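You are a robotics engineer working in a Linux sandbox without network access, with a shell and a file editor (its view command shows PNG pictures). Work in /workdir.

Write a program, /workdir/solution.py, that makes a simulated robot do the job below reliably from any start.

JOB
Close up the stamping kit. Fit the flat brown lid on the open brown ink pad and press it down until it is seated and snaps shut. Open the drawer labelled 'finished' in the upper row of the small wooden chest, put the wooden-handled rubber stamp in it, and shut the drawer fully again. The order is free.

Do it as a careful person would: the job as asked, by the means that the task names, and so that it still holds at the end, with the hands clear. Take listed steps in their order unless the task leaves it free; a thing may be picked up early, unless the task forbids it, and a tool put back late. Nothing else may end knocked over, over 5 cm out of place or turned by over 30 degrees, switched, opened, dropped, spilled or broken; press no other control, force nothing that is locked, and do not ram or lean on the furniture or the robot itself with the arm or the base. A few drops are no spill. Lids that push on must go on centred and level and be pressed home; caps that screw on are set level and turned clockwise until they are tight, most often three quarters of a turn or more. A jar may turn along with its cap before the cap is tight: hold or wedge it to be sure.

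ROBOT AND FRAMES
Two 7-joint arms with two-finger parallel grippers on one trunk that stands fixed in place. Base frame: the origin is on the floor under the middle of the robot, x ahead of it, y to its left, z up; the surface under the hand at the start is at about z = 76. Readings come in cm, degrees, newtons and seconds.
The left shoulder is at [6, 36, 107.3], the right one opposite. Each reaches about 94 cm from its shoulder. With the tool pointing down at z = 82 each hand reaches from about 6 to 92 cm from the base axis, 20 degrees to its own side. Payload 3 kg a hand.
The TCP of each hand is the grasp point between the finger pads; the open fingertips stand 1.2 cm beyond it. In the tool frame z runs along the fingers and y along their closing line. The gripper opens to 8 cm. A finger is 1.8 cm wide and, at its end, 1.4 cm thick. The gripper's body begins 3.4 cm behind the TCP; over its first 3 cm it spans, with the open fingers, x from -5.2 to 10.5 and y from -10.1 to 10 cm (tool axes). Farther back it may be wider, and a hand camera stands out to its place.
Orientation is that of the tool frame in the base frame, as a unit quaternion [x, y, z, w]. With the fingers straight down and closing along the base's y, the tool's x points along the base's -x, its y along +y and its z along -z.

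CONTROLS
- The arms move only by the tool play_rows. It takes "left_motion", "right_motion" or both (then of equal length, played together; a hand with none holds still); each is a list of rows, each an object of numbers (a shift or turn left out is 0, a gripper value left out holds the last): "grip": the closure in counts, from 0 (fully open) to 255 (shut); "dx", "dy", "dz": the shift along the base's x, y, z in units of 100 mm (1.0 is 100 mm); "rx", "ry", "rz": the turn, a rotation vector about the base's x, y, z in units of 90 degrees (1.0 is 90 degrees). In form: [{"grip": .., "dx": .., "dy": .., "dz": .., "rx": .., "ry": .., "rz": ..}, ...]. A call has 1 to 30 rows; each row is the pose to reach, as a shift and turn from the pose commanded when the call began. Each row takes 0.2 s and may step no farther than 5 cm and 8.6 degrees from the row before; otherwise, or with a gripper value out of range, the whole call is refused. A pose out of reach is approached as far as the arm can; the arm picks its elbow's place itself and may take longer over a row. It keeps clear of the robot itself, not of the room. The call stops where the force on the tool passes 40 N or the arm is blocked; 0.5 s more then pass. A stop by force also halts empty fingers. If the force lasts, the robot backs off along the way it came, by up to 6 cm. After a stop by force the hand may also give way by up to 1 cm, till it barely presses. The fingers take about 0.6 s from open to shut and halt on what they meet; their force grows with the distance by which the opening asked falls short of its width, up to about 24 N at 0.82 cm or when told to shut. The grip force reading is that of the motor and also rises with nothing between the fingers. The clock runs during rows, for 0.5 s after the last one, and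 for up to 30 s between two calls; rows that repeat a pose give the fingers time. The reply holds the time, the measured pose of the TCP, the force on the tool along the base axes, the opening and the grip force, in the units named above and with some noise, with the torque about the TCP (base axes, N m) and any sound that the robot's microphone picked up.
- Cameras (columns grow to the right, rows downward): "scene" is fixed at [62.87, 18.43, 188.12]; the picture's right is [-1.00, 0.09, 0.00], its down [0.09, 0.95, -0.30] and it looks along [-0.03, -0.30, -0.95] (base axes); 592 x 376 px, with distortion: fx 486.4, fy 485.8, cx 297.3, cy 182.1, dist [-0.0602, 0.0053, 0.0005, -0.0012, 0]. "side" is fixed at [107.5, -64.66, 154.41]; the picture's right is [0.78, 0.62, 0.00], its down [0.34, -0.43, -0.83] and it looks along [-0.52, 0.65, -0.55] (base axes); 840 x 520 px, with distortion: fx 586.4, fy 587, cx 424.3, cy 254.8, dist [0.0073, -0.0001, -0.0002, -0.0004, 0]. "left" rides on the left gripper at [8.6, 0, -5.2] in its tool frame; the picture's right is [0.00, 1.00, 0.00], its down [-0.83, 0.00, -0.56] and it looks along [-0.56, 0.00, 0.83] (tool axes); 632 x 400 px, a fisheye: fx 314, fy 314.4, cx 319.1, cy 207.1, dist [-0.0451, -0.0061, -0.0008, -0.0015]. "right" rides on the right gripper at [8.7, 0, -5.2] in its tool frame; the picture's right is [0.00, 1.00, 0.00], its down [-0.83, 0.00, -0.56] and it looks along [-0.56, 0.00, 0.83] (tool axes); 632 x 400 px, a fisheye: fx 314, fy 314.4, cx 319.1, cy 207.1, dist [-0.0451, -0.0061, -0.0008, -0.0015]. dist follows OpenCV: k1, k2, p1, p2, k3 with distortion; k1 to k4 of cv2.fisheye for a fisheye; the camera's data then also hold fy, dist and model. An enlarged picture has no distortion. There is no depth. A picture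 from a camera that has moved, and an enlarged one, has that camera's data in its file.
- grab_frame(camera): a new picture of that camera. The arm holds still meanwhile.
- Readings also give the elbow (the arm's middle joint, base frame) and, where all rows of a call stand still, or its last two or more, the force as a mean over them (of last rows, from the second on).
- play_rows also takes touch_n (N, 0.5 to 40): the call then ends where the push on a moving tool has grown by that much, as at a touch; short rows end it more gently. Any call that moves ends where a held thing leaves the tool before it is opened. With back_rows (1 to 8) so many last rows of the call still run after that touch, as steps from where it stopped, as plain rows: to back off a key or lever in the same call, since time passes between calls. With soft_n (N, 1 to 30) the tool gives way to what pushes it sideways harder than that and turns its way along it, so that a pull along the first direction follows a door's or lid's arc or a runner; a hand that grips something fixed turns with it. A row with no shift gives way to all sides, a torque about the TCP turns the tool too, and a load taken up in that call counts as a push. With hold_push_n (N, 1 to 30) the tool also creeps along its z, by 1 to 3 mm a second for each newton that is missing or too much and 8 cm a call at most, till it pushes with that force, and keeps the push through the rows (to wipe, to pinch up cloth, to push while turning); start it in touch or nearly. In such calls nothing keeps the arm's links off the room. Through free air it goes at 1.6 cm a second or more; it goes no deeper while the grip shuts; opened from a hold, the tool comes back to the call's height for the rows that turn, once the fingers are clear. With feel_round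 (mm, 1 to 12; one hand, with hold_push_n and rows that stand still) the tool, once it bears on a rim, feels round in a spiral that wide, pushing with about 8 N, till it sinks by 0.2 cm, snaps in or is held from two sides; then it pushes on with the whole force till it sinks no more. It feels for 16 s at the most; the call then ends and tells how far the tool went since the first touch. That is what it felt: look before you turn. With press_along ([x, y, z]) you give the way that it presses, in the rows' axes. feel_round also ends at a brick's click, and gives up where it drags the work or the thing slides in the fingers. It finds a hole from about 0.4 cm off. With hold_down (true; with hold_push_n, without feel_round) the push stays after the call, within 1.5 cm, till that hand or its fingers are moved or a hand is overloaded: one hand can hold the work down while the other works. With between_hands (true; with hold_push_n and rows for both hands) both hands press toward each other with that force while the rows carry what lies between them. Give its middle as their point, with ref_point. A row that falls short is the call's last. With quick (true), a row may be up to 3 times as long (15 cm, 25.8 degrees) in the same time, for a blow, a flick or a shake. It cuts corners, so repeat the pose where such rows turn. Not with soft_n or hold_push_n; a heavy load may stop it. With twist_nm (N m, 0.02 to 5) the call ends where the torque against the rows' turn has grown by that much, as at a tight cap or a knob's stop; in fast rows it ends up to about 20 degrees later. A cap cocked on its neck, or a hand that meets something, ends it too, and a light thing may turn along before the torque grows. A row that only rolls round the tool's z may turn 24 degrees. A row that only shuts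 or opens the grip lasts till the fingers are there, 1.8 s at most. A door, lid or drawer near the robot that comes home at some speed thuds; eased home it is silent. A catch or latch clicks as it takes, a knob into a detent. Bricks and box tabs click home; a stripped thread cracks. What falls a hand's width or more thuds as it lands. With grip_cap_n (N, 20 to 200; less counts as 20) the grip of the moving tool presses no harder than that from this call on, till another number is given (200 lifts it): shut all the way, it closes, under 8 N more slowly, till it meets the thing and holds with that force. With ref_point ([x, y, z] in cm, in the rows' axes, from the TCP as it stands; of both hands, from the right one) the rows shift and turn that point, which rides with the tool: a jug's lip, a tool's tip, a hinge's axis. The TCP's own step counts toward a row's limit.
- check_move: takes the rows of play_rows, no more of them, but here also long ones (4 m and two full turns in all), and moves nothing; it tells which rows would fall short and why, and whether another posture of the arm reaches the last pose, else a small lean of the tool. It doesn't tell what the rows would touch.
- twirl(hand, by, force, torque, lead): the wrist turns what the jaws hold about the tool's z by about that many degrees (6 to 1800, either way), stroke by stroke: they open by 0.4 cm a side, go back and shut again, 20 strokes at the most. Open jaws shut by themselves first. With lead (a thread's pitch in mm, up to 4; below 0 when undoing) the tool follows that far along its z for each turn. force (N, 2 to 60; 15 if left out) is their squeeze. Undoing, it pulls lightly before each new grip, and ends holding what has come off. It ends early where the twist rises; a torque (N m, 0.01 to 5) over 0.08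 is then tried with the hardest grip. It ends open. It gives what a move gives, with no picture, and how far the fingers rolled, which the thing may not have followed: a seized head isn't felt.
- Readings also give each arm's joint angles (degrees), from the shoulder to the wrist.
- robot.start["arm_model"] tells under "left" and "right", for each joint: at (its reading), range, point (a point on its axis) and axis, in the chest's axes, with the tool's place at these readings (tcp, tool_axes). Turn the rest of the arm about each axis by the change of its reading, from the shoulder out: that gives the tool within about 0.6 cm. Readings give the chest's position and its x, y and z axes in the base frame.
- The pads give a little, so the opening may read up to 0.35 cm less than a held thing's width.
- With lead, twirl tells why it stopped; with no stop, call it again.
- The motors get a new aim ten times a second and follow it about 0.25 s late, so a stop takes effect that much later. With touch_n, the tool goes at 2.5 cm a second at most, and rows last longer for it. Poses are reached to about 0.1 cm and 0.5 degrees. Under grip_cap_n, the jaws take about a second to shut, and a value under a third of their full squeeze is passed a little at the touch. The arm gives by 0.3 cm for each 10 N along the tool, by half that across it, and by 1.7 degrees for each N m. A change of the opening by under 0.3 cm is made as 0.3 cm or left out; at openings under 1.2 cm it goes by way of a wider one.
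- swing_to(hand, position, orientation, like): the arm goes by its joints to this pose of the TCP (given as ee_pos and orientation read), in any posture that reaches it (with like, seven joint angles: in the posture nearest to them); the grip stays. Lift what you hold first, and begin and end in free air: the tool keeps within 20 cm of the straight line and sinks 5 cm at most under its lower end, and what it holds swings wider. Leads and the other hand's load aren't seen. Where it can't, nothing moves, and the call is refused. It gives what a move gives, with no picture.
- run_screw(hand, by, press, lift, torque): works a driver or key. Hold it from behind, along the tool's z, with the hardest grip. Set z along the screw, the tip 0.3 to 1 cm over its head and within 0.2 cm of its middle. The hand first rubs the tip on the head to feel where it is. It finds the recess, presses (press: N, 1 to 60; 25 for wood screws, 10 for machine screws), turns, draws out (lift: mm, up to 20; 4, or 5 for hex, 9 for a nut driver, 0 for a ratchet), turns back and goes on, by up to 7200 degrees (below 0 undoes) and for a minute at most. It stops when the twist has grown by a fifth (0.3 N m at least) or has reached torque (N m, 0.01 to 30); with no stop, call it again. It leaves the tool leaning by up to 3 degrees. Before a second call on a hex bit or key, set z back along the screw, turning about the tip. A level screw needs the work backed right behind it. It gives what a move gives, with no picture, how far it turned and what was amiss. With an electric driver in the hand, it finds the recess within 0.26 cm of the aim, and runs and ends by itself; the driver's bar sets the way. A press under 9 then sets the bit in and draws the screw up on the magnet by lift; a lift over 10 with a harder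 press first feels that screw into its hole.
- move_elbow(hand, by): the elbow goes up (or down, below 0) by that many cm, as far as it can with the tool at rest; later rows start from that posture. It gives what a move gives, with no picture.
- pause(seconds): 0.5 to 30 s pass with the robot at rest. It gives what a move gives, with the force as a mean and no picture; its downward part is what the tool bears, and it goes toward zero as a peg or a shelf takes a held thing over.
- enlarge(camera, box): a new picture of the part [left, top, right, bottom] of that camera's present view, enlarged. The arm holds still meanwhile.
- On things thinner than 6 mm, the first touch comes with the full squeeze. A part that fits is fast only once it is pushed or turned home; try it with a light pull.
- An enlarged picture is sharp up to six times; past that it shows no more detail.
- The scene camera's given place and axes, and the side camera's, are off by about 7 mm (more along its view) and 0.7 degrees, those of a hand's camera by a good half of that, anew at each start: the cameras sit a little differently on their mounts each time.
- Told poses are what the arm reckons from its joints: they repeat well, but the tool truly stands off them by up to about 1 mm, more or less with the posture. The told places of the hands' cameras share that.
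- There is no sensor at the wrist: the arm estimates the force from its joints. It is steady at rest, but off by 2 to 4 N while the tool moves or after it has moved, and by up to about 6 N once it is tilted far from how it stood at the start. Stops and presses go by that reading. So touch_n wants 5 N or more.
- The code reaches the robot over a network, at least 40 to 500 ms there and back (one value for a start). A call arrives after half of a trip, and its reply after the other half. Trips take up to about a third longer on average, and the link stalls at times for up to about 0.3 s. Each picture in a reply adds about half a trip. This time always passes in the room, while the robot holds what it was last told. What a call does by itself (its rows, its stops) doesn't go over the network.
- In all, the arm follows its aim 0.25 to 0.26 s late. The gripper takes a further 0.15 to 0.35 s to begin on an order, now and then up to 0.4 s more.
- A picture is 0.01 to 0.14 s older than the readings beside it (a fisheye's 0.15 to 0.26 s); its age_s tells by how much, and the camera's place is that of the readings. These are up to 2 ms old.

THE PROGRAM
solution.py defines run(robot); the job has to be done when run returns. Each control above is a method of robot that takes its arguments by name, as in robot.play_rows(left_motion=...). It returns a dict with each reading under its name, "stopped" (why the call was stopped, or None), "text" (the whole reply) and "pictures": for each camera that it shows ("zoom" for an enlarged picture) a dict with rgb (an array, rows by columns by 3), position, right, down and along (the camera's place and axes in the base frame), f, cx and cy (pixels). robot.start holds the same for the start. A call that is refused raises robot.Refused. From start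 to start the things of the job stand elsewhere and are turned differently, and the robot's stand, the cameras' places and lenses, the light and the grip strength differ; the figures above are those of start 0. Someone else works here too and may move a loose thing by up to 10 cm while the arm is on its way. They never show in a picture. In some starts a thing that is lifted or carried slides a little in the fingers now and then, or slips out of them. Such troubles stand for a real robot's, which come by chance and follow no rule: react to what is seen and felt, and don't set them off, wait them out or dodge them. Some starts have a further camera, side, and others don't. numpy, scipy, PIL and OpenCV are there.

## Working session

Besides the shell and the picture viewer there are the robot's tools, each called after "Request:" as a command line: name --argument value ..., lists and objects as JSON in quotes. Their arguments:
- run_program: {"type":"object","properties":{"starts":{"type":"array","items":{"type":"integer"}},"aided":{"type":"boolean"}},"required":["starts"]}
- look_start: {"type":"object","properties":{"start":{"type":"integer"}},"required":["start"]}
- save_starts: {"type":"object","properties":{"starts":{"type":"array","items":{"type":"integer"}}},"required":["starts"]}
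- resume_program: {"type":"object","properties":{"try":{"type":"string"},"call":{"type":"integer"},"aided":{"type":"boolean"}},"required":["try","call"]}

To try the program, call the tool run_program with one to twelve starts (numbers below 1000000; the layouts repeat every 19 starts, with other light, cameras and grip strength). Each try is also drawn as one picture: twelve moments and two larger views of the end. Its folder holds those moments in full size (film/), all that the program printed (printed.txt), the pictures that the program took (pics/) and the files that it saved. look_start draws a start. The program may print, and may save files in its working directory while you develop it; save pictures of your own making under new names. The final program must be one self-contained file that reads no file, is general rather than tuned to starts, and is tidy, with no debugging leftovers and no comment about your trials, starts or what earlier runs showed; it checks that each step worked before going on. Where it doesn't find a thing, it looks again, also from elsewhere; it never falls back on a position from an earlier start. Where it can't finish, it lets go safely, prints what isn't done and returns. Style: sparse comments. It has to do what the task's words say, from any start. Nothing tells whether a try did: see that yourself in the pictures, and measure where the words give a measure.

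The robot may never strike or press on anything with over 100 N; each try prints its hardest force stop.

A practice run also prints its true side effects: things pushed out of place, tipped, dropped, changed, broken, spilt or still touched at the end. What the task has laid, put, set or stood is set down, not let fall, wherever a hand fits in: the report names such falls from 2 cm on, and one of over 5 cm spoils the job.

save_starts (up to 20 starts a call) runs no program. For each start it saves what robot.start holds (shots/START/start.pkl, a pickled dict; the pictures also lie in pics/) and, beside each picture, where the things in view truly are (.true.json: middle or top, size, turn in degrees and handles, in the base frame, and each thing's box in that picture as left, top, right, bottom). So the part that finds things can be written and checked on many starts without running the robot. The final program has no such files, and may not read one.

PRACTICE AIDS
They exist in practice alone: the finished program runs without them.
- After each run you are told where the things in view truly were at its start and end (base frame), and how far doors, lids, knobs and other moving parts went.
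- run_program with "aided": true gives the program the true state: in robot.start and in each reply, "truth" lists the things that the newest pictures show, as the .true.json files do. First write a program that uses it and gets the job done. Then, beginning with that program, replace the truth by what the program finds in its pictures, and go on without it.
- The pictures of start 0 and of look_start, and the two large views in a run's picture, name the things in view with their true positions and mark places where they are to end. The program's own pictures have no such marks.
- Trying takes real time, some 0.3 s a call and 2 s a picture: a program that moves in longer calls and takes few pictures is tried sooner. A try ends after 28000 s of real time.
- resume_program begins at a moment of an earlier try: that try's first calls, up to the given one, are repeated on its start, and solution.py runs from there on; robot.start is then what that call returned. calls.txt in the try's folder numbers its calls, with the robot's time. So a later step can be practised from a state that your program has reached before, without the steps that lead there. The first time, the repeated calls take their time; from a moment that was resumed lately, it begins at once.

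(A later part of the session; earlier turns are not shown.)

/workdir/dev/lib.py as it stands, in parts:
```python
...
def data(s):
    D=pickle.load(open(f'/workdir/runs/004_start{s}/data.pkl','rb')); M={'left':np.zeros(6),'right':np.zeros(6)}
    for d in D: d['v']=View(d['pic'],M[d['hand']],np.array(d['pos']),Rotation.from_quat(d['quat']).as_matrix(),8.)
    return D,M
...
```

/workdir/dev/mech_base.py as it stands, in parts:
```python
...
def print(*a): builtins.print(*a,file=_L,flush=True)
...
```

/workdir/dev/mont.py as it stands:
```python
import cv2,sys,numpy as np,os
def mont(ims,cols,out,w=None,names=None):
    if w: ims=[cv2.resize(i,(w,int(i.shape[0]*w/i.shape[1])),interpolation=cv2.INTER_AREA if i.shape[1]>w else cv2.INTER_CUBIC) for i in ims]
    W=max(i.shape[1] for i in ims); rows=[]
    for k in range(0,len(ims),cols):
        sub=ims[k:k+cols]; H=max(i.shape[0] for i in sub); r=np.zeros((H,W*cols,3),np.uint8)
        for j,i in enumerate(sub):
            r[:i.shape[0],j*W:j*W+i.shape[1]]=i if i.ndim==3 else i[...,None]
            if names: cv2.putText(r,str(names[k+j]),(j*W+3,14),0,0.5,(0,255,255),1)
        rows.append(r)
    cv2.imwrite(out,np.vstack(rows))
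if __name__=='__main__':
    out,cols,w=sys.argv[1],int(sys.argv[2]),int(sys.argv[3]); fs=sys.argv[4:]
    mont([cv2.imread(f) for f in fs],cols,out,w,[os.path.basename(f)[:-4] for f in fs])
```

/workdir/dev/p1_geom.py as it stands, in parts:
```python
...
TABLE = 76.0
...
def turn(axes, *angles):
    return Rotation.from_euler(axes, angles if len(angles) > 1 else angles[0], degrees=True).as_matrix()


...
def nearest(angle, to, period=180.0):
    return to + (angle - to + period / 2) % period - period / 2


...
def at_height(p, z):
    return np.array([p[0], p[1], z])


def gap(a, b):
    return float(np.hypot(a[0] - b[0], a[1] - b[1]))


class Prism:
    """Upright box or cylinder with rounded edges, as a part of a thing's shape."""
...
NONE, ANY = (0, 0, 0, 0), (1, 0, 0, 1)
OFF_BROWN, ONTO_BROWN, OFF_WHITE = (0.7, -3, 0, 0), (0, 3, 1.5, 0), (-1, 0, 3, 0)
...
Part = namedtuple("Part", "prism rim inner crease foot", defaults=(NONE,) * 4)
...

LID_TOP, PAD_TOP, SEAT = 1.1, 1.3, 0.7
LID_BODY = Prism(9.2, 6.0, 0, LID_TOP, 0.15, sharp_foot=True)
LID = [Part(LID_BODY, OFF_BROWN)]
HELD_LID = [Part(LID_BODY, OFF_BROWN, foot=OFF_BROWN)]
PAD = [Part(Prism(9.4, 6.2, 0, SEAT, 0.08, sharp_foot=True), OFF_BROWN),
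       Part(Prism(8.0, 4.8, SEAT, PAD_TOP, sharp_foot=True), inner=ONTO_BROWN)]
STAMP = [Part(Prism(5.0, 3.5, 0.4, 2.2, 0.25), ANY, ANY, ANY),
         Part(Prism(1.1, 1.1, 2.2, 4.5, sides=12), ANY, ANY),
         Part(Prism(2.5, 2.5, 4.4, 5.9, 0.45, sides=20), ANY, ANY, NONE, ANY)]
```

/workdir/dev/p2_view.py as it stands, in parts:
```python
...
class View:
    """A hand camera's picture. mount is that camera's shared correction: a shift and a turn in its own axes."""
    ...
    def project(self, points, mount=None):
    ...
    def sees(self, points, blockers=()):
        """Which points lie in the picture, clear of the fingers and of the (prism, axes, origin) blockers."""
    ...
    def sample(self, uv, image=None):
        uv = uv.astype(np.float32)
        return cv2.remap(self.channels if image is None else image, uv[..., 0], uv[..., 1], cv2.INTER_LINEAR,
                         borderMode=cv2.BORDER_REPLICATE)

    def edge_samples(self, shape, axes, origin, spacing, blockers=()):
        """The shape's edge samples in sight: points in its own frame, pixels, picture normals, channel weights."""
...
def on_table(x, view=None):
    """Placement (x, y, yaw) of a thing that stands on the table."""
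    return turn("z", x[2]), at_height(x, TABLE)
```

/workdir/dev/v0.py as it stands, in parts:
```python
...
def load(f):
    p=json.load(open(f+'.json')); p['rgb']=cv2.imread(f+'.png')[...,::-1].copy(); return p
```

View /workdir/tmp/a.png

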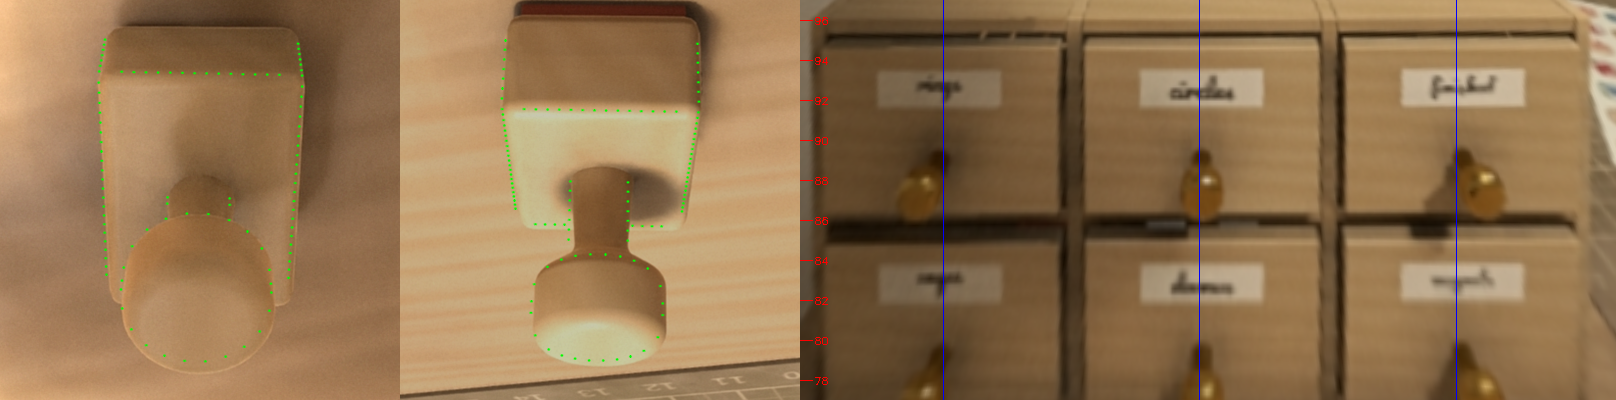

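```bash
cd /workdir/dev; python3 - <<'E'
s=open('p1_geom.py').read()
a=s.index('LID_TOP, PAD_TOP')
s=s[:a]+'''LID_TOP, PAD_TOP, SEAT = 1.1, 1.3, 0.7
LID_BODY = Prism(9.2, 6.0, 0, LID_TOP, 0.15, sharp_foot=True)
LID = [Part(LID_BODY, OFF_BROWN)]
HELD_LID = [Part(LID_BODY, OFF_BROWN, foot=OFF_BROWN)]
PAD = [Part(Prism(9.4, 6.2, 0, SEAT, 0.08, sharp_foot=True), OFF_BROWN),
       Part(Prism(7.7, 4.6, SEAT, PAD_TOP, sharp_foot=True), inner=ONTO_BROWN)]

STAMP_TOP, STAMP_HEAD = 5.9, 5.2
STAMP = [Part(Prism(5.0, 3.5, 0.45, 2.55, 0.22), ANY, ANY, ANY),
         Part(Prism(1.1, 1.1, 2.55, 4.45, sides=8), ANY, ANY),
         Part(Prism(2.45, 2.45, 4.35, STAMP_TOP, 0.4, sides=16), ANY, ANY, NONE, ANY)]

# The chest's frame lies on the table under the middle knobs, with x pointing into the chest.
COLUMNS, KNOB_Z = (-12.8, 0.0, 12.8), (13.4, 3.8)
FRONT, LABEL_OVER_KNOB, DRAWER_FLOOR, CHEST_TOP = 1.9, 3.7, 11.1, 20.0
CHEST_BODY = Prism(21.5, 40.5, 0, CHEST_TOP + 0.5, centre=(9.2, 0))


def label(column, knob_z=KNOB_Z[0]):
    z = knob_z + LABEL_OVER_KNOB
    return Part(Prism(0.02, 6.0, z - 0.9, z + 0.9, centre=(FRONT, column)), OFF_WHITE, OFF_WHITE, NONE, OFF_WHITE)


LABELS = [label(c, z) for c in COLUMNS for z in KNOB_Z]
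'''
open('p1_geom.py','w').write(s)
E
cat > p3_find.py <<'E'


# ---------------------------------------------------------------- finding things

WORK_AREA = (20.0, 95.0, -62.0, 48.0)


def around(p, radius):
    return p[0] - radius, p[0] + radius, p[1] - radius, p[1] + radius


def plan_view(view, area, height, cell, blockers=()):
    """The picture's channels laid flat at a height over the table, the cells' places, and which are in sight."""
    x, y = np.meshgrid(np.arange(area[0], area[1], cell), np.arange(area[2], area[3], cell), indexing="ij")
    points = np.dstack([x, y, np.full(x.shape, TABLE + height)])
    return view.sample(view.project(points)), points, view.sees(points, blockers)


def peaks(score, size, floor, count):
    found = np.argwhere((score == maximum_filter(score, size)) & (score > floor))
    return sorted(map(tuple, found), key=lambda ij: -score[ij])[:count]


def find_flats(view, area=WORK_AREA, blockers=()):
    """The best lid and the best open pad in sight, as {name: (score, (x, y, yaw))}."""
    cell = 0.25
    plan, points, seen = plan_view(view, area, 0.9, cell, blockers)
    brown = np.where(seen, 3 * plan[..., 1] - 0.7 * plan[..., 0], np.nan).astype(np.float32)
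    known, brown = seen.astype(np.float32), np.nan_to_num(brown)
    gx, gy = np.mgrid[-28:29, -28:29] * cell

    def bands(yaw):
        u, v = turn("z", yaw)[:2, :2].T @ np.array([gx.ravel(), gy.ravel()])
        out = []
        for a, b, half, length in ((u, v, 4.65, 2.6), (-u, v, 4.65, 2.6), (v, u, 3.05, 4.2), (-v, u, 3.05, 4.2)):
            side = np.abs(b) < length
            out.append([(side & (np.abs(a - half - d) < 0.26)).reshape(gx.shape) for d in (-0.4, 0.75)])
        return out, ((np.abs(u) < 3.3) & (np.abs(v) < 1.7)).reshape(gx.shape)

    def mean(image, mask):
        return cv2.filter2D(image, -1, (mask / mask.sum()).astype(np.float32), borderType=cv2.BORDER_CONSTANT)

    yaws = np.arange(0, 180, 7.5)
    scores = []
    for yaw in yaws:
        sides = bands(yaw)[0]
        steps = np.sort([mean(brown, inside) - mean(brown, outside) for inside, outside in sides], 0)
        whole = mean(known, np.any([m for side in sides for m in side], 0)) > 0.97
        scores.append(whole * np.minimum((2 * steps[0] + steps[1]) / 3, 3 * steps[0] + 0.2))
    best, found = np.max(scores, 0), {}
    padded = np.pad(plan, ((28, 28), (28, 28), (0, 0)), mode="edge")
    for i, j in peaks(best, 21, 0.25, 8):
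        yaw = yaws[np.argmax([s[i, j] for s in scores])]
        sides, middle = bands(yaw)
        patch = padded[i:i + 57, j:j + 57]
        frame, table = (np.median(patch[np.any([side[k] for side in sides], 0)], 0) for k in (0, 1))
        frame, middle = frame - table, np.median(patch[middle], 0) - table
        if frame[1] < 0.03:
            continue
        name = "lid" if middle[1] > 0.09 and middle[1] > frame[1] - 0.05 else "pad" if middle[0] < -0.5 else None
        if name:
            found.setdefault(name, (float(best[i, j]), np.array([*points[i, j, :2], yaw])))
    return found


def edge_field(view):
    """Brightness edges as a doubled-angle direction field, of length up to 1."""
    if view.grain is None:
        g = view.channels[..., 0]
        g = cv2.GaussianBlur(g, (0, 0), 0.6) - 0.8 * cv2.GaussianBlur(g, (0, 0), 4)
        dv, du = np.gradient(g)
        power = cv2.GaussianBlur(du * du + dv * dv, (0, 0), 1.0)
        field = cv2.GaussianBlur(np.dstack([du * du - dv * dv, 2 * du * dv]), (0, 0), 1.0)
        view.grain = field / (power + 0.012 ** 2)[..., None]
    return view.grain


def stamp_spots(view, area, blockers):
    """Places where wood shows edges in more than one direction."""
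    cell = 0.25
    plan, points, seen = plan_view(view, area, 2.5, cell, blockers)
    if seen.sum() < 400:
        return []
    colour = cv2.GaussianBlur(plan, (0, 0), 1.5)
    table = np.percentile(colour[seen], 60, axis=0)
    wood = seen & (np.abs(colour[..., 1] - table[1]) < 0.08) & (colour[..., 2] - table[2] > -0.09)
    wood = cv2.erode(wood.astype(np.uint8), np.ones((3, 3))).astype(np.float32)
    field = view.sample(view.project(points), edge_field(view)) * wood[..., None]
    spread = (cv2.GaussianBlur(np.linalg.norm(field, axis=2), (0, 0), 6)
              - 0.8 * np.linalg.norm(cv2.GaussianBlur(field, (0, 0), 6), axis=2))
    return [points[ij] for ij in peaks(spread, 15, 0.03, 12)]


def stamp_place(x, rest):
    """Axes and origin of the stamp with its middle over (x, y), turned by yaw, in a pose of rest."""
    axes = turn("z", x[2]) @ rest[0]
    return axes, at_height(x, TABLE + rest[1]) - axes @ [0, 0, STAMP_TOP / 2]


STANDING = (np.eye(3), STAMP_TOP / 2)


def stamp_search(views, spot, rest, blockers):
    """The best (score, (x, y, yaw)) for the stamp's outline near a spot."""
    shifts = np.array([(a, b, 0) for a in np.arange(-2.4, 2.5, 0.2) for b in np.arange(-2.4, 2.5, 0.2)])
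    best = (0.0, None)
    for yaw in np.arange(0, 180 if rest is STANDING else 360, 12):
        axes, origin = stamp_place([spot[0], spot[1], yaw], rest)
        scores = []
        for view in views:
            points, uv, normal, _ = view.edge_samples(STAMP, axes, origin, 0.45, blockers)
            if len(points) > 35:
                rate = view.project(at_height(spot, TABLE + 3) + np.eye(3)) - view.project(at_height(spot, TABLE + 3))
                field = view.sample(uv + (shifts @ rate)[:, None], edge_field(view))
                doubled = np.c_[normal[:, 0] ** 2 - normal[:, 1] ** 2, 2 * normal[:, 0] * normal[:, 1]]
                scores.append((field * doubled).sum(2).mean(1))
        if scores:
            score = np.mean(scores, 0)
            if score.max() > best[0]:
                best = (float(score.max()), np.array([*(spot + shifts[score.argmax()])[:2], yaw]))
    return best


def find_chest(views):
    """Search for two rows of three white labels over brass knobs; gives (score, (x, y, yaw))."""
    x, y, yaw = np.meshgrid(np.arange(50, 105, 0.5), np.arange(-40, 50, 0.8), np.arange(-30, 31, 3.0), indexing="ij")
    cos, sin = np.cos(np.radians(yaw)), np.sin(np.radians(yaw))
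    total = np.zeros(x.shape)
    area, cell = (40, 115, -60, 70), 0.25
    for view in views:
        for knob_z in KNOB_Z:
            for depth, height, sign in ((0.0, knob_z, 1), (FRONT, knob_z + LABEL_OVER_KNOB, -1)):
                plan, _, seen = plan_view(view, area, height, cell)
                spot = sign * (cv2.GaussianBlur(plan[..., 2], (0, 0), 1.5) - cv2.GaussianBlur(plan[..., 2], (0, 0), 8))
                spot = np.clip(spot / (0.15 if sign > 0 else 0.05), -0.3, 1) * seen
                for column in COLUMNS:
                    i = np.rint((x + cos * depth - sin * column - area[0]) / cell).astype(int)
                    j = np.rint((y + sin * depth + cos * column - area[2]) / cell).astype(int)
                    total += spot[i, j]
    k = np.unravel_index(total.argmax(), total.shape)
    return float(total[k]) / (12 * len(views)), np.array([x[k], y[k], yaw[k]])
E
cat > t6.py <<'E'
from lib import *
import time
def startviews(s):
    st=pickle.load(open(f'/workdir/shots/{s}/start.pkl','rb')); T={}
    for f in glob.glob(f'/workdir/shots/{s}/pics/*.true.json'):
        for t in json.load(open(f))['things']: T[t['name']]=t
    return [View(st['pictures'][h],np.zeros(6),np.array(st[h+'_ee_pos']),Rotation.from_quat(st[h+'_orientation']).as_matrix(),8) for h in ('left','right')],T
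def err(x,t): return np.array([x[0]-t[0],x[1]-t[1],nearest(x[2]-t[2],0)]).round(1)
if __name__=='__main__':
  sets=[(f's{s}',*startviews(s)) for s in range(0,19,2)]+[(f'd{s}',[d['v'] for d in data(s)[0][:2]],data(s)[0][1]['truth']) for s in S]
  for name,vs,T in sets:
    k=np.array(T['finished drawer']['handles'][0]); t3=lambda n:np.array([*T[n]['centre'][:2],T[n]['yaw']])
    t0=time.time(); sc,ch=find_chest(vs); t1=time.time()
    out=f'{name} chest {sc:.2f} {err(ch,k*[1,1,0]+[0,12.8,0])}'
    bl=[(CHEST_BODY,*on_table(ch))]
    for v in vs:
        F=find_flats(v,blockers=bl)
        for n,t in (('lid',k*[1,1,0]+[-17,1.3,90]),('pad',t3('dye ink pad'))):
            out+=f' {n} '+(f'{F[n][0]:.2f} {np.abs(err(F[n][1],t)[:2]).max():.1f}' if n in F else '---- ---')
    t2=time.time()
    R=sorted([stamp_search(vs,p,STANDING,bl) for v in vs for p in stamp_spots(v,WORK_AREA,bl)],key=lambda r:-r[0])
    R=[r for r in R if r[1] is not None]; t=t3('rubber stamp')
    good=[r for r in R if gap(r[1],t)<2]; bad=[r for r in R if gap(r[1],t)>=4]
    print(out,'stamp',(round(good[0][0],2),err(good[0][1],t)) if good else None,'other %.2f'%bad[0][0],'t %.1f %.1f %.1f'%(t1-t0,t2-t1,time.time()-t2))
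E
python3 t6.py
```

```text
s0 chest 1.00 [ 0.  -0.5  0. ] lid 0.76 0.2 pad 0.61 0.6 lid 0.89 0.5 pad 0.75 0.2 stamp (0.39, array([-0.1,  0.4,  7. ])) other 0.32 t 0.8 3.0 3.5
s2 chest 0.93 [ 0.5 -0.1  0. ] lid 1.01 0.8 pad 0.27 31.6 lid 0.97 0.0 pad 0.25 1.4 stamp None other 0.33 t 0.7 2.9 3.3
s4 chest 0.95 [ 0.5 -0.1  0. ] lid 0.91 0.2 pad 0.63 0.3 lid 0.98 1.0 pad 0.39 0.6 stamp (0.47, array([-0. , -0.2, -5. ])) other 0.24 t 0.7 2.8 3.3
s6 chest 1.00 [ 0.  -0.9  0. ] lid 0.95 0.5 pad 0.78 0.4 lid 1.03 0.2 pad 0.82 0.4 stamp (0.45, array([-0.4,  0.2, -3. ])) other 0.34 t 0.7 2.9 3.4
s8 chest 0.88 [-0.5 -0.5  0. ] lid 0.86 0.5 pad 0.79 0.6 lid 0.80 1.0 pad 0.72 0.9 stamp (0.39, array([-0.5, -0.8, -6. ])) other 0.39 t 0.7 2.8 3.3
s10 chest 0.79 [-0.5 -0.1  0. ] lid 0.79 0.2 pad 0.65 1.0 lid 0.90 1.0 pad 0.74 0.8 stamp (0.34, array([0.3, 0.7, 0. ])) other 0.42 t 0.7 2.9 3.4
s12 chest 1.00 [ 0.  -0.5  0. ] lid 0.91 0.2 pad 0.75 0.3 lid 0.96 0.5 pad 0.77 0.4 stamp (0.37, array([-0.1,  0.4,  9. ])) other 0.30 t 0.7 2.8 3.4
s14 chest 1.00 [ 0.  -0.5  0. ] lid 0.93 0.5 pad 0.73 0.5 lid 1.02 0.5 pad ---- --- stamp (0.48, array([-0.1, -0.2,  3. ])) other 0.36 t 0.7 2.9 3.4
s16 chest 1.00 [ 0.  -0.7  0. ] lid 0.85 0.5 pad 0.71 0.8 lid 0.99 0.2 pad ---- --- stamp (0.33, array([ 0.8, -0.5, -3. ])) other 0.36 t 0.7 2.9 3.5
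s18 chest 0.86 [-0.5 -0.5  0. ] lid 0.80 0.8 pad 0.77 0.7 lid 0.89 1.0 pad 0.68 0.9 stamp (0.34, array([-0.6,  0.1,  1. ])) other 0.28 t 0.7 2.9 3.4
d1 chest 0.67 [ 0.  -0.7  0. ] lid 0.92 0.2 pad 0.79 0.6 lid 1.06 1.0 pad 0.83 0.8 stamp (0.41, array([ 0.5, -0.5, -5. ])) other 0.39 t 0.7 2.9 3.3
d2 chest 0.68 [ 0.5 -0.1  0. ] lid 1.01 1.0 pad 0.52 1.1 lid 1.01 0.2 pad 0.58 0.7 stamp (0.4, array([ 0.4, -0. ,  3. ])) other 0.31 t 0.7 2.9 3.3
d8 chest 0.57 [ 0.  -0.5  0. ] lid 0.93 0.5 pad 0.73 0.8 lid 0.97 1.0 pad 0.78 0.6 stamp (0.35, array([-0.5, -0.4, -6. ])) other 0.37 t 0.7 3.0 3.3
d11 chest 0.76 [-0.5 -0.7  0. ] lid 0.97 0.5 pad 0.37 0.8 lid 1.02 0.8 pad 0.33 0.8 stamp (0.48, array([-0.3,  0.1,  1. ])) other 0.40 t 0.7 2.9 3.2
d12 chest 0.67 [-0.5 -0.5  0. ] lid 0.95 0.2 pad 0.71 0.2 lid 1.02 0.5 pad 0.79 0.4 stamp (0.39, array([-0.2,  0.1, -3. ])) other 0.34 t 0.7 2.8 3.3
d15 chest 0.83 [0.  1.1 0. ] lid 0.95 0.2 pad 0.71 0.3 lid 0.95 0.5 pad 0.79 0.6 stamp (0.45, array([-0.4,  0.2, -9. ])) other 0.42 t 0.7 2.9 3.4
d18 chest 0.65 [ 0.  -0.5  3. ] lid 0.85 0.5 pad 0.78 0.5 lid 0.99 1.0 pad 0.69 0.9 stamp (0.3, array([-0.7,  0.3,  1. ])) other 0.40 t 0.7 3.0 3.4
d22 chest 0.75 [-0.5  0.7  0. ] lid 0.89 0.5 pad 0.61 0.8 lid 0.92 1.0 pad 0.82 0.6 stamp (0.4, array([ -0.4,   0.1, -13. ])) other 0.32 t 0.7 2.9 3.4
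```

```bash
cd /workdir; ls; ls dev; wc -l dev/*.py
```

```text
dev
pics
runs
shots
solution.py
start0
summ.py
tmp
kin.py
lib.py
mech_base.py
mont.py
p1_geom.py
p2_view.py
p3_find.py
t1.py
t2.py
t3.py
t4.py
t5.py
t6.py
v0.py
   40 dev/kin.py
   20 dev/lib.py
   42 dev/mech_base.py
   14 dev/mont.py
  150 dev/p1_geom.py
  125 dev/p2_view.py
  141 dev/p3_find.py
    8 dev/t1.py
   14 dev/t2.py
   12 dev/t3.py
   18 dev/t4.py
   36 dev/t5.py
   24 dev/t6.py
   21 dev/v0.py
  665 total
```

```bash
cd /workdir; cat dev/p1_geom.py dev/p2_view.py
```

```text
"""Close up the stamping kit: stamp into the 'finished' drawer, lid onto the ink pad.

Lengths are in cm and angles in degrees, in the base frame.
"""
from collections import namedtuple

import cv2
import numpy as np
from scipy.ndimage import maximum_filter
from scipy.optimize import least_squares
from scipy.spatial.transform import Rotation

TABLE = 76.0
UP = np.array([0.0, 0.0, 1.0])
TIP = 1.2  # fingertips beyond the TCP
PALM = 3.4  # gripper body behind the TCP


# ---------------------------------------------------------------- geometry

def turn(axes, *angles):
    return Rotation.from_euler(axes, angles if len(angles) > 1 else angles[0], degrees=True).as_matrix()


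def tool(yaw=0.0, tilt=0.0, roll=0.0):
    """Tool axes: fingers down, leaning by tilt toward the heading yaw, rolled about themselves."""
    return turn("ZYZ", yaw, -tilt, roll) @ np.diag([-1.0, 1.0, -1.0])


def nearest(angle, to, period=180.0):
    return to + (angle - to + period / 2) % period - period / 2


def unit(v):
    return v / (np.linalg.norm(v, axis=-1, keepdims=True) + 1e-12)


def heading(v):
    return float(np.degrees(np.arctan2(v[1], v[0])))


def at_height(p, z):
    return np.array([p[0], p[1], z])


def gap(a, b):
    return float(np.hypot(a[0] - b[0], a[1] - b[1]))


class Prism:
    """Upright box or cylinder with rounded edges, as a part of a thing's shape."""

    def __init__(self, length, width, z0, z1, rounding=0.0, sides=4, centre=(0.0, 0.0), sharp_foot=False):
        half = np.array([length, width]) / 2 - rounding
        if sides == 4:
            ring = np.array([[1, 1], [-1, 1], [-1, -1], [1, -1]]) * half
        else:
            a = np.arange(sides) * 2 * np.pi / sides
            ring = np.c_[np.cos(a), np.sin(a)] * half
        ring = ring + centre
        self.rounding, self.sides, self.sharp_foot = rounding, sides, sharp_foot
        self.low = np.c_[ring, np.full(sides, z0 + (0 if sharp_foot else rounding))]
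        self.high = np.c_[ring, np.full(sides, z1 - rounding)]
        self.walls = unit(np.cross(np.roll(self.low, -1, 0) - self.low, UP))
        self.normals = np.vstack([self.walls, UP, -UP])
        self.limits = np.r_[(self.walls * self.low).sum(1) + rounding, z1, -z0]

    def span(self, eye, points, grow=0.0):
        """Where the rays from eye (0) through the points (1) enter and leave; enter > leave is a miss."""
        rate = (points - eye) @ self.normals.T
        t = (self.limits + grow - self.normals @ eye) / np.where(np.abs(rate) < 1e-9, 1e-9, rate)
        return np.where(rate < 0, t, -np.inf).max(1), np.where(rate >= 0, t, np.inf).min(1)

    def edges(self, eye, spacing):
        """Points, tangents, outward normals and kinds (0 crease, 1 silhouette, 2 at the foot) of the edges in sight."""
        wall = self.walls @ eye > self.limits[:-2] - self.rounding
        top, foot = eye[2] > self.high[0, 2], eye[2] < self.low[0, 2]
        middle = (self.low.mean(0) + self.high.mean(0)) / 2
        out = []
        for i in range(self.sides):
            j = (i + 1) % self.sides
            for a, b, one, other, kind in ((self.high[i], self.high[j], wall[i], top, "top"),
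                                           (self.low[i], self.low[j], wall[i], foot, "foot"),
                                           (self.low[i], self.high[i], wall[i], wall[i - 1], "post")):
                if not (one or other) or (one and other and kind == "post" and self.sides > 4):
                    continue
                n = max(1, int(round(np.linalg.norm(b - a) / spacing)))
                p = a + (np.arange(n)[:, None] + 0.5) / n * (b - a)
                along = np.tile(unit(b - a), (n, 1))
                across = unit(np.cross(p - eye, along))
                across *= np.sign(((p - middle) * across).sum(1, keepdims=True) + 1e-9)
                if kind == "foot" and self.sharp_foot:
                    p = p + self.rounding * self.walls[i]
                elif one != other:
                    p = p + self.rounding * across
                else:
                    faces = {"top": UP, "foot": -UP, "post": self.walls[i - 1]}[kind] + self.walls[i]
                    p = p + self.rounding * unit(faces)
                out.append(np.c_[p, along, across, np.full(n, (one != other) * (1 + (kind == "foot")))])
        return np.vstack(out)


# How an edge shows, going outward: weights of brightness, redness and yellowness, and whether either sign will do.
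NONE, ANY = (0, 0, 0, 0), (1, 0, 0, 1)
OFF_BROWN, ONTO_BROWN, OFF_WHITE = (0.7, -3, 0, 0), (0, 3, 1.5, 0), (-1, 0, 3, 0)

# A prism with the look of its edges: against the room, against other parts, between its faces and at its foot.
Part = namedtuple("Part", "prism rim inner crease foot", defaults=(NONE,) * 4)


def outline(shape, eye, spacing):
    """Visible edge samples of a list of parts: point, tangent, outward normal and look."""
    out = []
    for part in shape:
        e = part.prism.edges(eye, spacing)
        hidden, kind = np.zeros(len(e), bool), e[:, 9].astype(int)
        for other in shape:
            if other is not part:
                enter, leave = other.prism.span(eye, e[:, :3])
                hidden |= (enter < leave) & (enter < 0.995)
                kind[(enter < leave) & (kind == 1)] = 3
        look = np.array([part.crease, part.rim, part.foot, part.inner], float)[kind]
        out.append(np.c_[e[:, :9], look][~hidden & look.any(1)])
    return np.vstack(out)


LID_TOP, PAD_TOP, SEAT = 1.1, 1.3, 0.7
LID_BODY = Prism(9.2, 6.0, 0, LID_TOP, 0.15, sharp_foot=True)
LID = [Part(LID_BODY, OFF_BROWN)]
HELD_LID = [Part(LID_BODY, OFF_BROWN, foot=OFF_BROWN)]
PAD = [Part(Prism(9.4, 6.2, 0, SEAT, 0.08, sharp_foot=True), OFF_BROWN),
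       Part(Prism(7.7, 4.6, SEAT, PAD_TOP, sharp_foot=True), inner=ONTO_BROWN)]

STAMP_TOP, STAMP_HEAD = 5.9, 5.2
STAMP = [Part(Prism(5.0, 3.5, 0.45, 2.55, 0.22), ANY, ANY, ANY),
         Part(Prism(1.1, 1.1, 2.55, 4.45, sides=8), ANY, ANY),
         Part(Prism(2.45, 2.45, 4.35, STAMP_TOP, 0.4, sides=16), ANY, ANY, NONE, ANY)]

# The chest's frame lies on the table under the middle knobs, with x pointing into the chest.
COLUMNS, KNOB_Z = (-12.8, 0.0, 12.8), (13.4, 3.8)
FRONT, LABEL_OVER_KNOB, DRAWER_FLOOR, CHEST_TOP = 1.9, 3.7, 11.1, 20.0
CHEST_BODY = Prism(21.5, 40.5, 0, CHEST_TOP + 0.5, centre=(9.2, 0))


def label(column, knob_z=KNOB_Z[0]):
    z = knob_z + LABEL_OVER_KNOB
    return Part(Prism(0.02, 6.0, z - 0.9, z + 0.9, centre=(FRONT, column)), OFF_WHITE, OFF_WHITE, NONE, OFF_WHITE)


LABELS = [label(c, z) for c in COLUMNS for z in KNOB_Z]


# ---------------------------------------------------------------- pictures

class View:
    """A hand camera's picture. mount is that camera's shared correction: a shift and a turn in its own axes."""

    def __init__(self, picture, mount, tcp, axes, opening):
        self.lens, self.mount, self.tcp, self.axes = picture, mount, tcp, axes
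        self.rgb = picture["rgb"]
        self.told = np.array(picture["position"], float)
        self.told_axes = Rotation.from_matrix(np.array([picture[k] for k in ("right", "down", "along")]).T).as_matrix()
        self.fingers = [Prism(2.4, 4.4, -4.5, TIP + 0.2, centre=(0, s * (opening / 2 + 1.9))) for s in (-1, 1)]
        self.fingers.append(Prism(8, 21, -12, -PALM - 0.6))
        r, g, b = np.log(cv2.GaussianBlur(self.rgb.astype(np.float32), (0, 0), 0.8) + 6).transpose(2, 0, 1)
        self.channels = np.dstack([g, r - g, g - b])
        self.grain = None

    def camera(self, mount=None):
        m = self.mount if mount is None else mount
        return self.told + self.told_axes @ m[:3], self.told_axes @ Rotation.from_rotvec(m[3:], degrees=True).as_matrix()

    def project(self, points, mount=None):
        eye, axes = self.camera(mount)
        x, y, z = np.moveaxis((points - eye) @ axes, -1, 0)
        lens = self.lens
        if lens.get("model") == "fisheye":
            r = np.hypot(x, y) + 1e-9
            a = np.minimum(np.arctan2(r, z), 1.3)
            gain = a * np.polyval([*lens["dist"][::-1], 1], a * a) / r
        else:
            gain = 1 / np.maximum(z, 1e-3)
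        return np.stack([x * gain * lens["f"] + lens["cx"], y * gain * lens.get("fy", lens["f"]) + lens["cy"]], -1)

    def sees(self, points, blockers=()):
        """Which points lie in the picture, clear of the fingers and of the (prism, axes, origin) blockers."""
        flat = points.reshape(-1, 3)
        eye, axes = self.camera()
        uv = self.project(flat)
        ok = (uv > 3).all(1) & (uv < np.array(self.rgb.shape[1::-1]) - 4).all(1) & (unit(flat - eye) @ axes[:, 2] > 0.53)
        for part, frame, origin in [(f, self.axes, self.tcp) for f in self.fingers] + list(blockers):
            enter, leave = part.span((eye - origin) @ frame, (flat - origin) @ frame)
            ok &= ~((enter < leave) & (enter < 0.99) & (leave > 0))
        return ok.reshape(points.shape[:-1])

    def sample(self, uv, image=None):
        uv = uv.astype(np.float32)
        return cv2.remap(self.channels if image is None else image, uv[..., 0], uv[..., 1], cv2.INTER_LINEAR,
                         borderMode=cv2.BORDER_REPLICATE)

    def edge_samples(self, shape, axes, origin, spacing, blockers=()):
        """The shape's edge samples in sight: points in its own frame, pixels, picture normals, channel weights."""
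        e = outline(shape, (self.camera()[0] - origin) @ axes, spacing)
        e = e[self.sees(e[:, :3] @ axes.T + origin, blockers)]
        uv, ahead, aside = (self.project(p @ axes.T + origin) for p in
                            (e[:, :3], e[:, :3] + 0.05 * e[:, 3:6], e[:, :3] + 0.05 * e[:, 6:9]))
        normal = unit(ahead - uv)[:, ::-1] * [1, -1]
        normal *= np.sign(((aside - uv) * normal).sum(1, keepdims=True) + 1e-12)
        return e[:, :3], uv, normal, e[:, 9:]

    def find_edges(self, uv, normal, look, reach):
        """Offset along each normal of the best edge within reach pixels, and its strength."""
        steps = np.arange(-reach - 5, reach + 5.25, 0.5)
        lines = uv[:, None] + steps[None, :, None] * normal[:, None]
        side = normal[:, None, ::-1] * [1, -1]
        profile = sum(self.sample(lines + s * side) for s in (-2, -1, 0, 1, 2)) / 5
        profile = (profile * look[:, None, :3]).sum(2)
        slope = np.gradient(profile, 0.5, axis=1)
        slope = cv2.GaussianBlur(slope, (9, 1), 1.3) - 0.7 * cv2.GaussianBlur(slope, (21, 1), 7)
        slope = np.where(look[:, 3:] > 0, np.abs(slope), slope)
        merit = np.where(np.abs(steps) <= reach, slope * (1 - 0.5 * (steps / reach) ** 2), -np.inf)
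        k, rows = merit.argmax(1), np.arange(len(uv))
        before, peak, after = slope[rows, k - 1], slope[rows, k], slope[rows, k + 1]
        shift = np.clip((before - after) / (2 * np.minimum(before - 2 * peak + after, -1e-9)), -1, 1)
        return steps[k] + 0.5 * shift, peak


Fit = namedtuple("Fit", "x quality")


def fit(views, shape, place, x0, slack, reaches=(8, 4, 2.5, 2), faint=0.02, blockers=(), mount=None):
    """Fit a shape's edges to the pictures.

    place(x, view) gives the shape's axes and origin; x may stray from x0 by about slack. If a mount is given,
    it is fitted too, in place. The quality is the share of edge samples that agree, in the worst view.
    """
    n = len(x0)
    prior, slack = np.array(x0, float), np.array(slack, float)
    x = prior.copy()
    if mount is not None:
        x, prior, slack = np.r_[x, mount], np.r_[prior, np.zeros(6)], np.r_[slack, np.full(6, 0.4)]
    for reach in reaches:
        data = []
        for view in views:
            axes, origin = place(x[:n], view)
            spacing = max(0.15, np.linalg.norm(view.camera()[0] - origin) / 90)
            points, uv, normal, look = view.edge_samples(shape, axes, origin, spacing, blockers)
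            if len(points) < 12:
                return Fit(x[:n], 0.0)
            offset, strength = view.find_edges(uv, normal, look, reach)
            data.append((view, points, (uv * normal).sum(1) + offset, normal, np.clip(strength / faint - 0.3, 0, 1)))

        def misses(p):
            out = []
            for view, points, target, normal, _ in data:
                axes, origin = place(p[:n], view)
                uv = view.project(points @ axes.T + origin, None if mount is None else p[n:])
                out.append((uv * normal).sum(1) - target)
            return out

        def cost(p):
            soft = max(0.6, reach / 4)
            return np.concatenate([np.sign(m) * soft * np.sqrt(np.log1p((m / soft) ** 2) * d[4] * 60 / len(m))
                                   for m, d in zip(misses(p), data)] + [(p - prior) / slack])

        start = x
        x = start + least_squares(lambda d: cost(start + d), np.zeros(len(x)), x_scale=slack, max_nfev=12, method="trf").x
        if mount is not None:
            mount[:] = x[n:]
    return Fit(x[:n], min(float(np.mean((np.abs(m) < 1.2) * d[4])) for m, d in zip(misses(x), data)))


def on_table(x, view=None):
    """Placement (x, y, yaw) of a thing that stands on the table."""
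    return turn("z", x[2]), at_height(x, TABLE)
```

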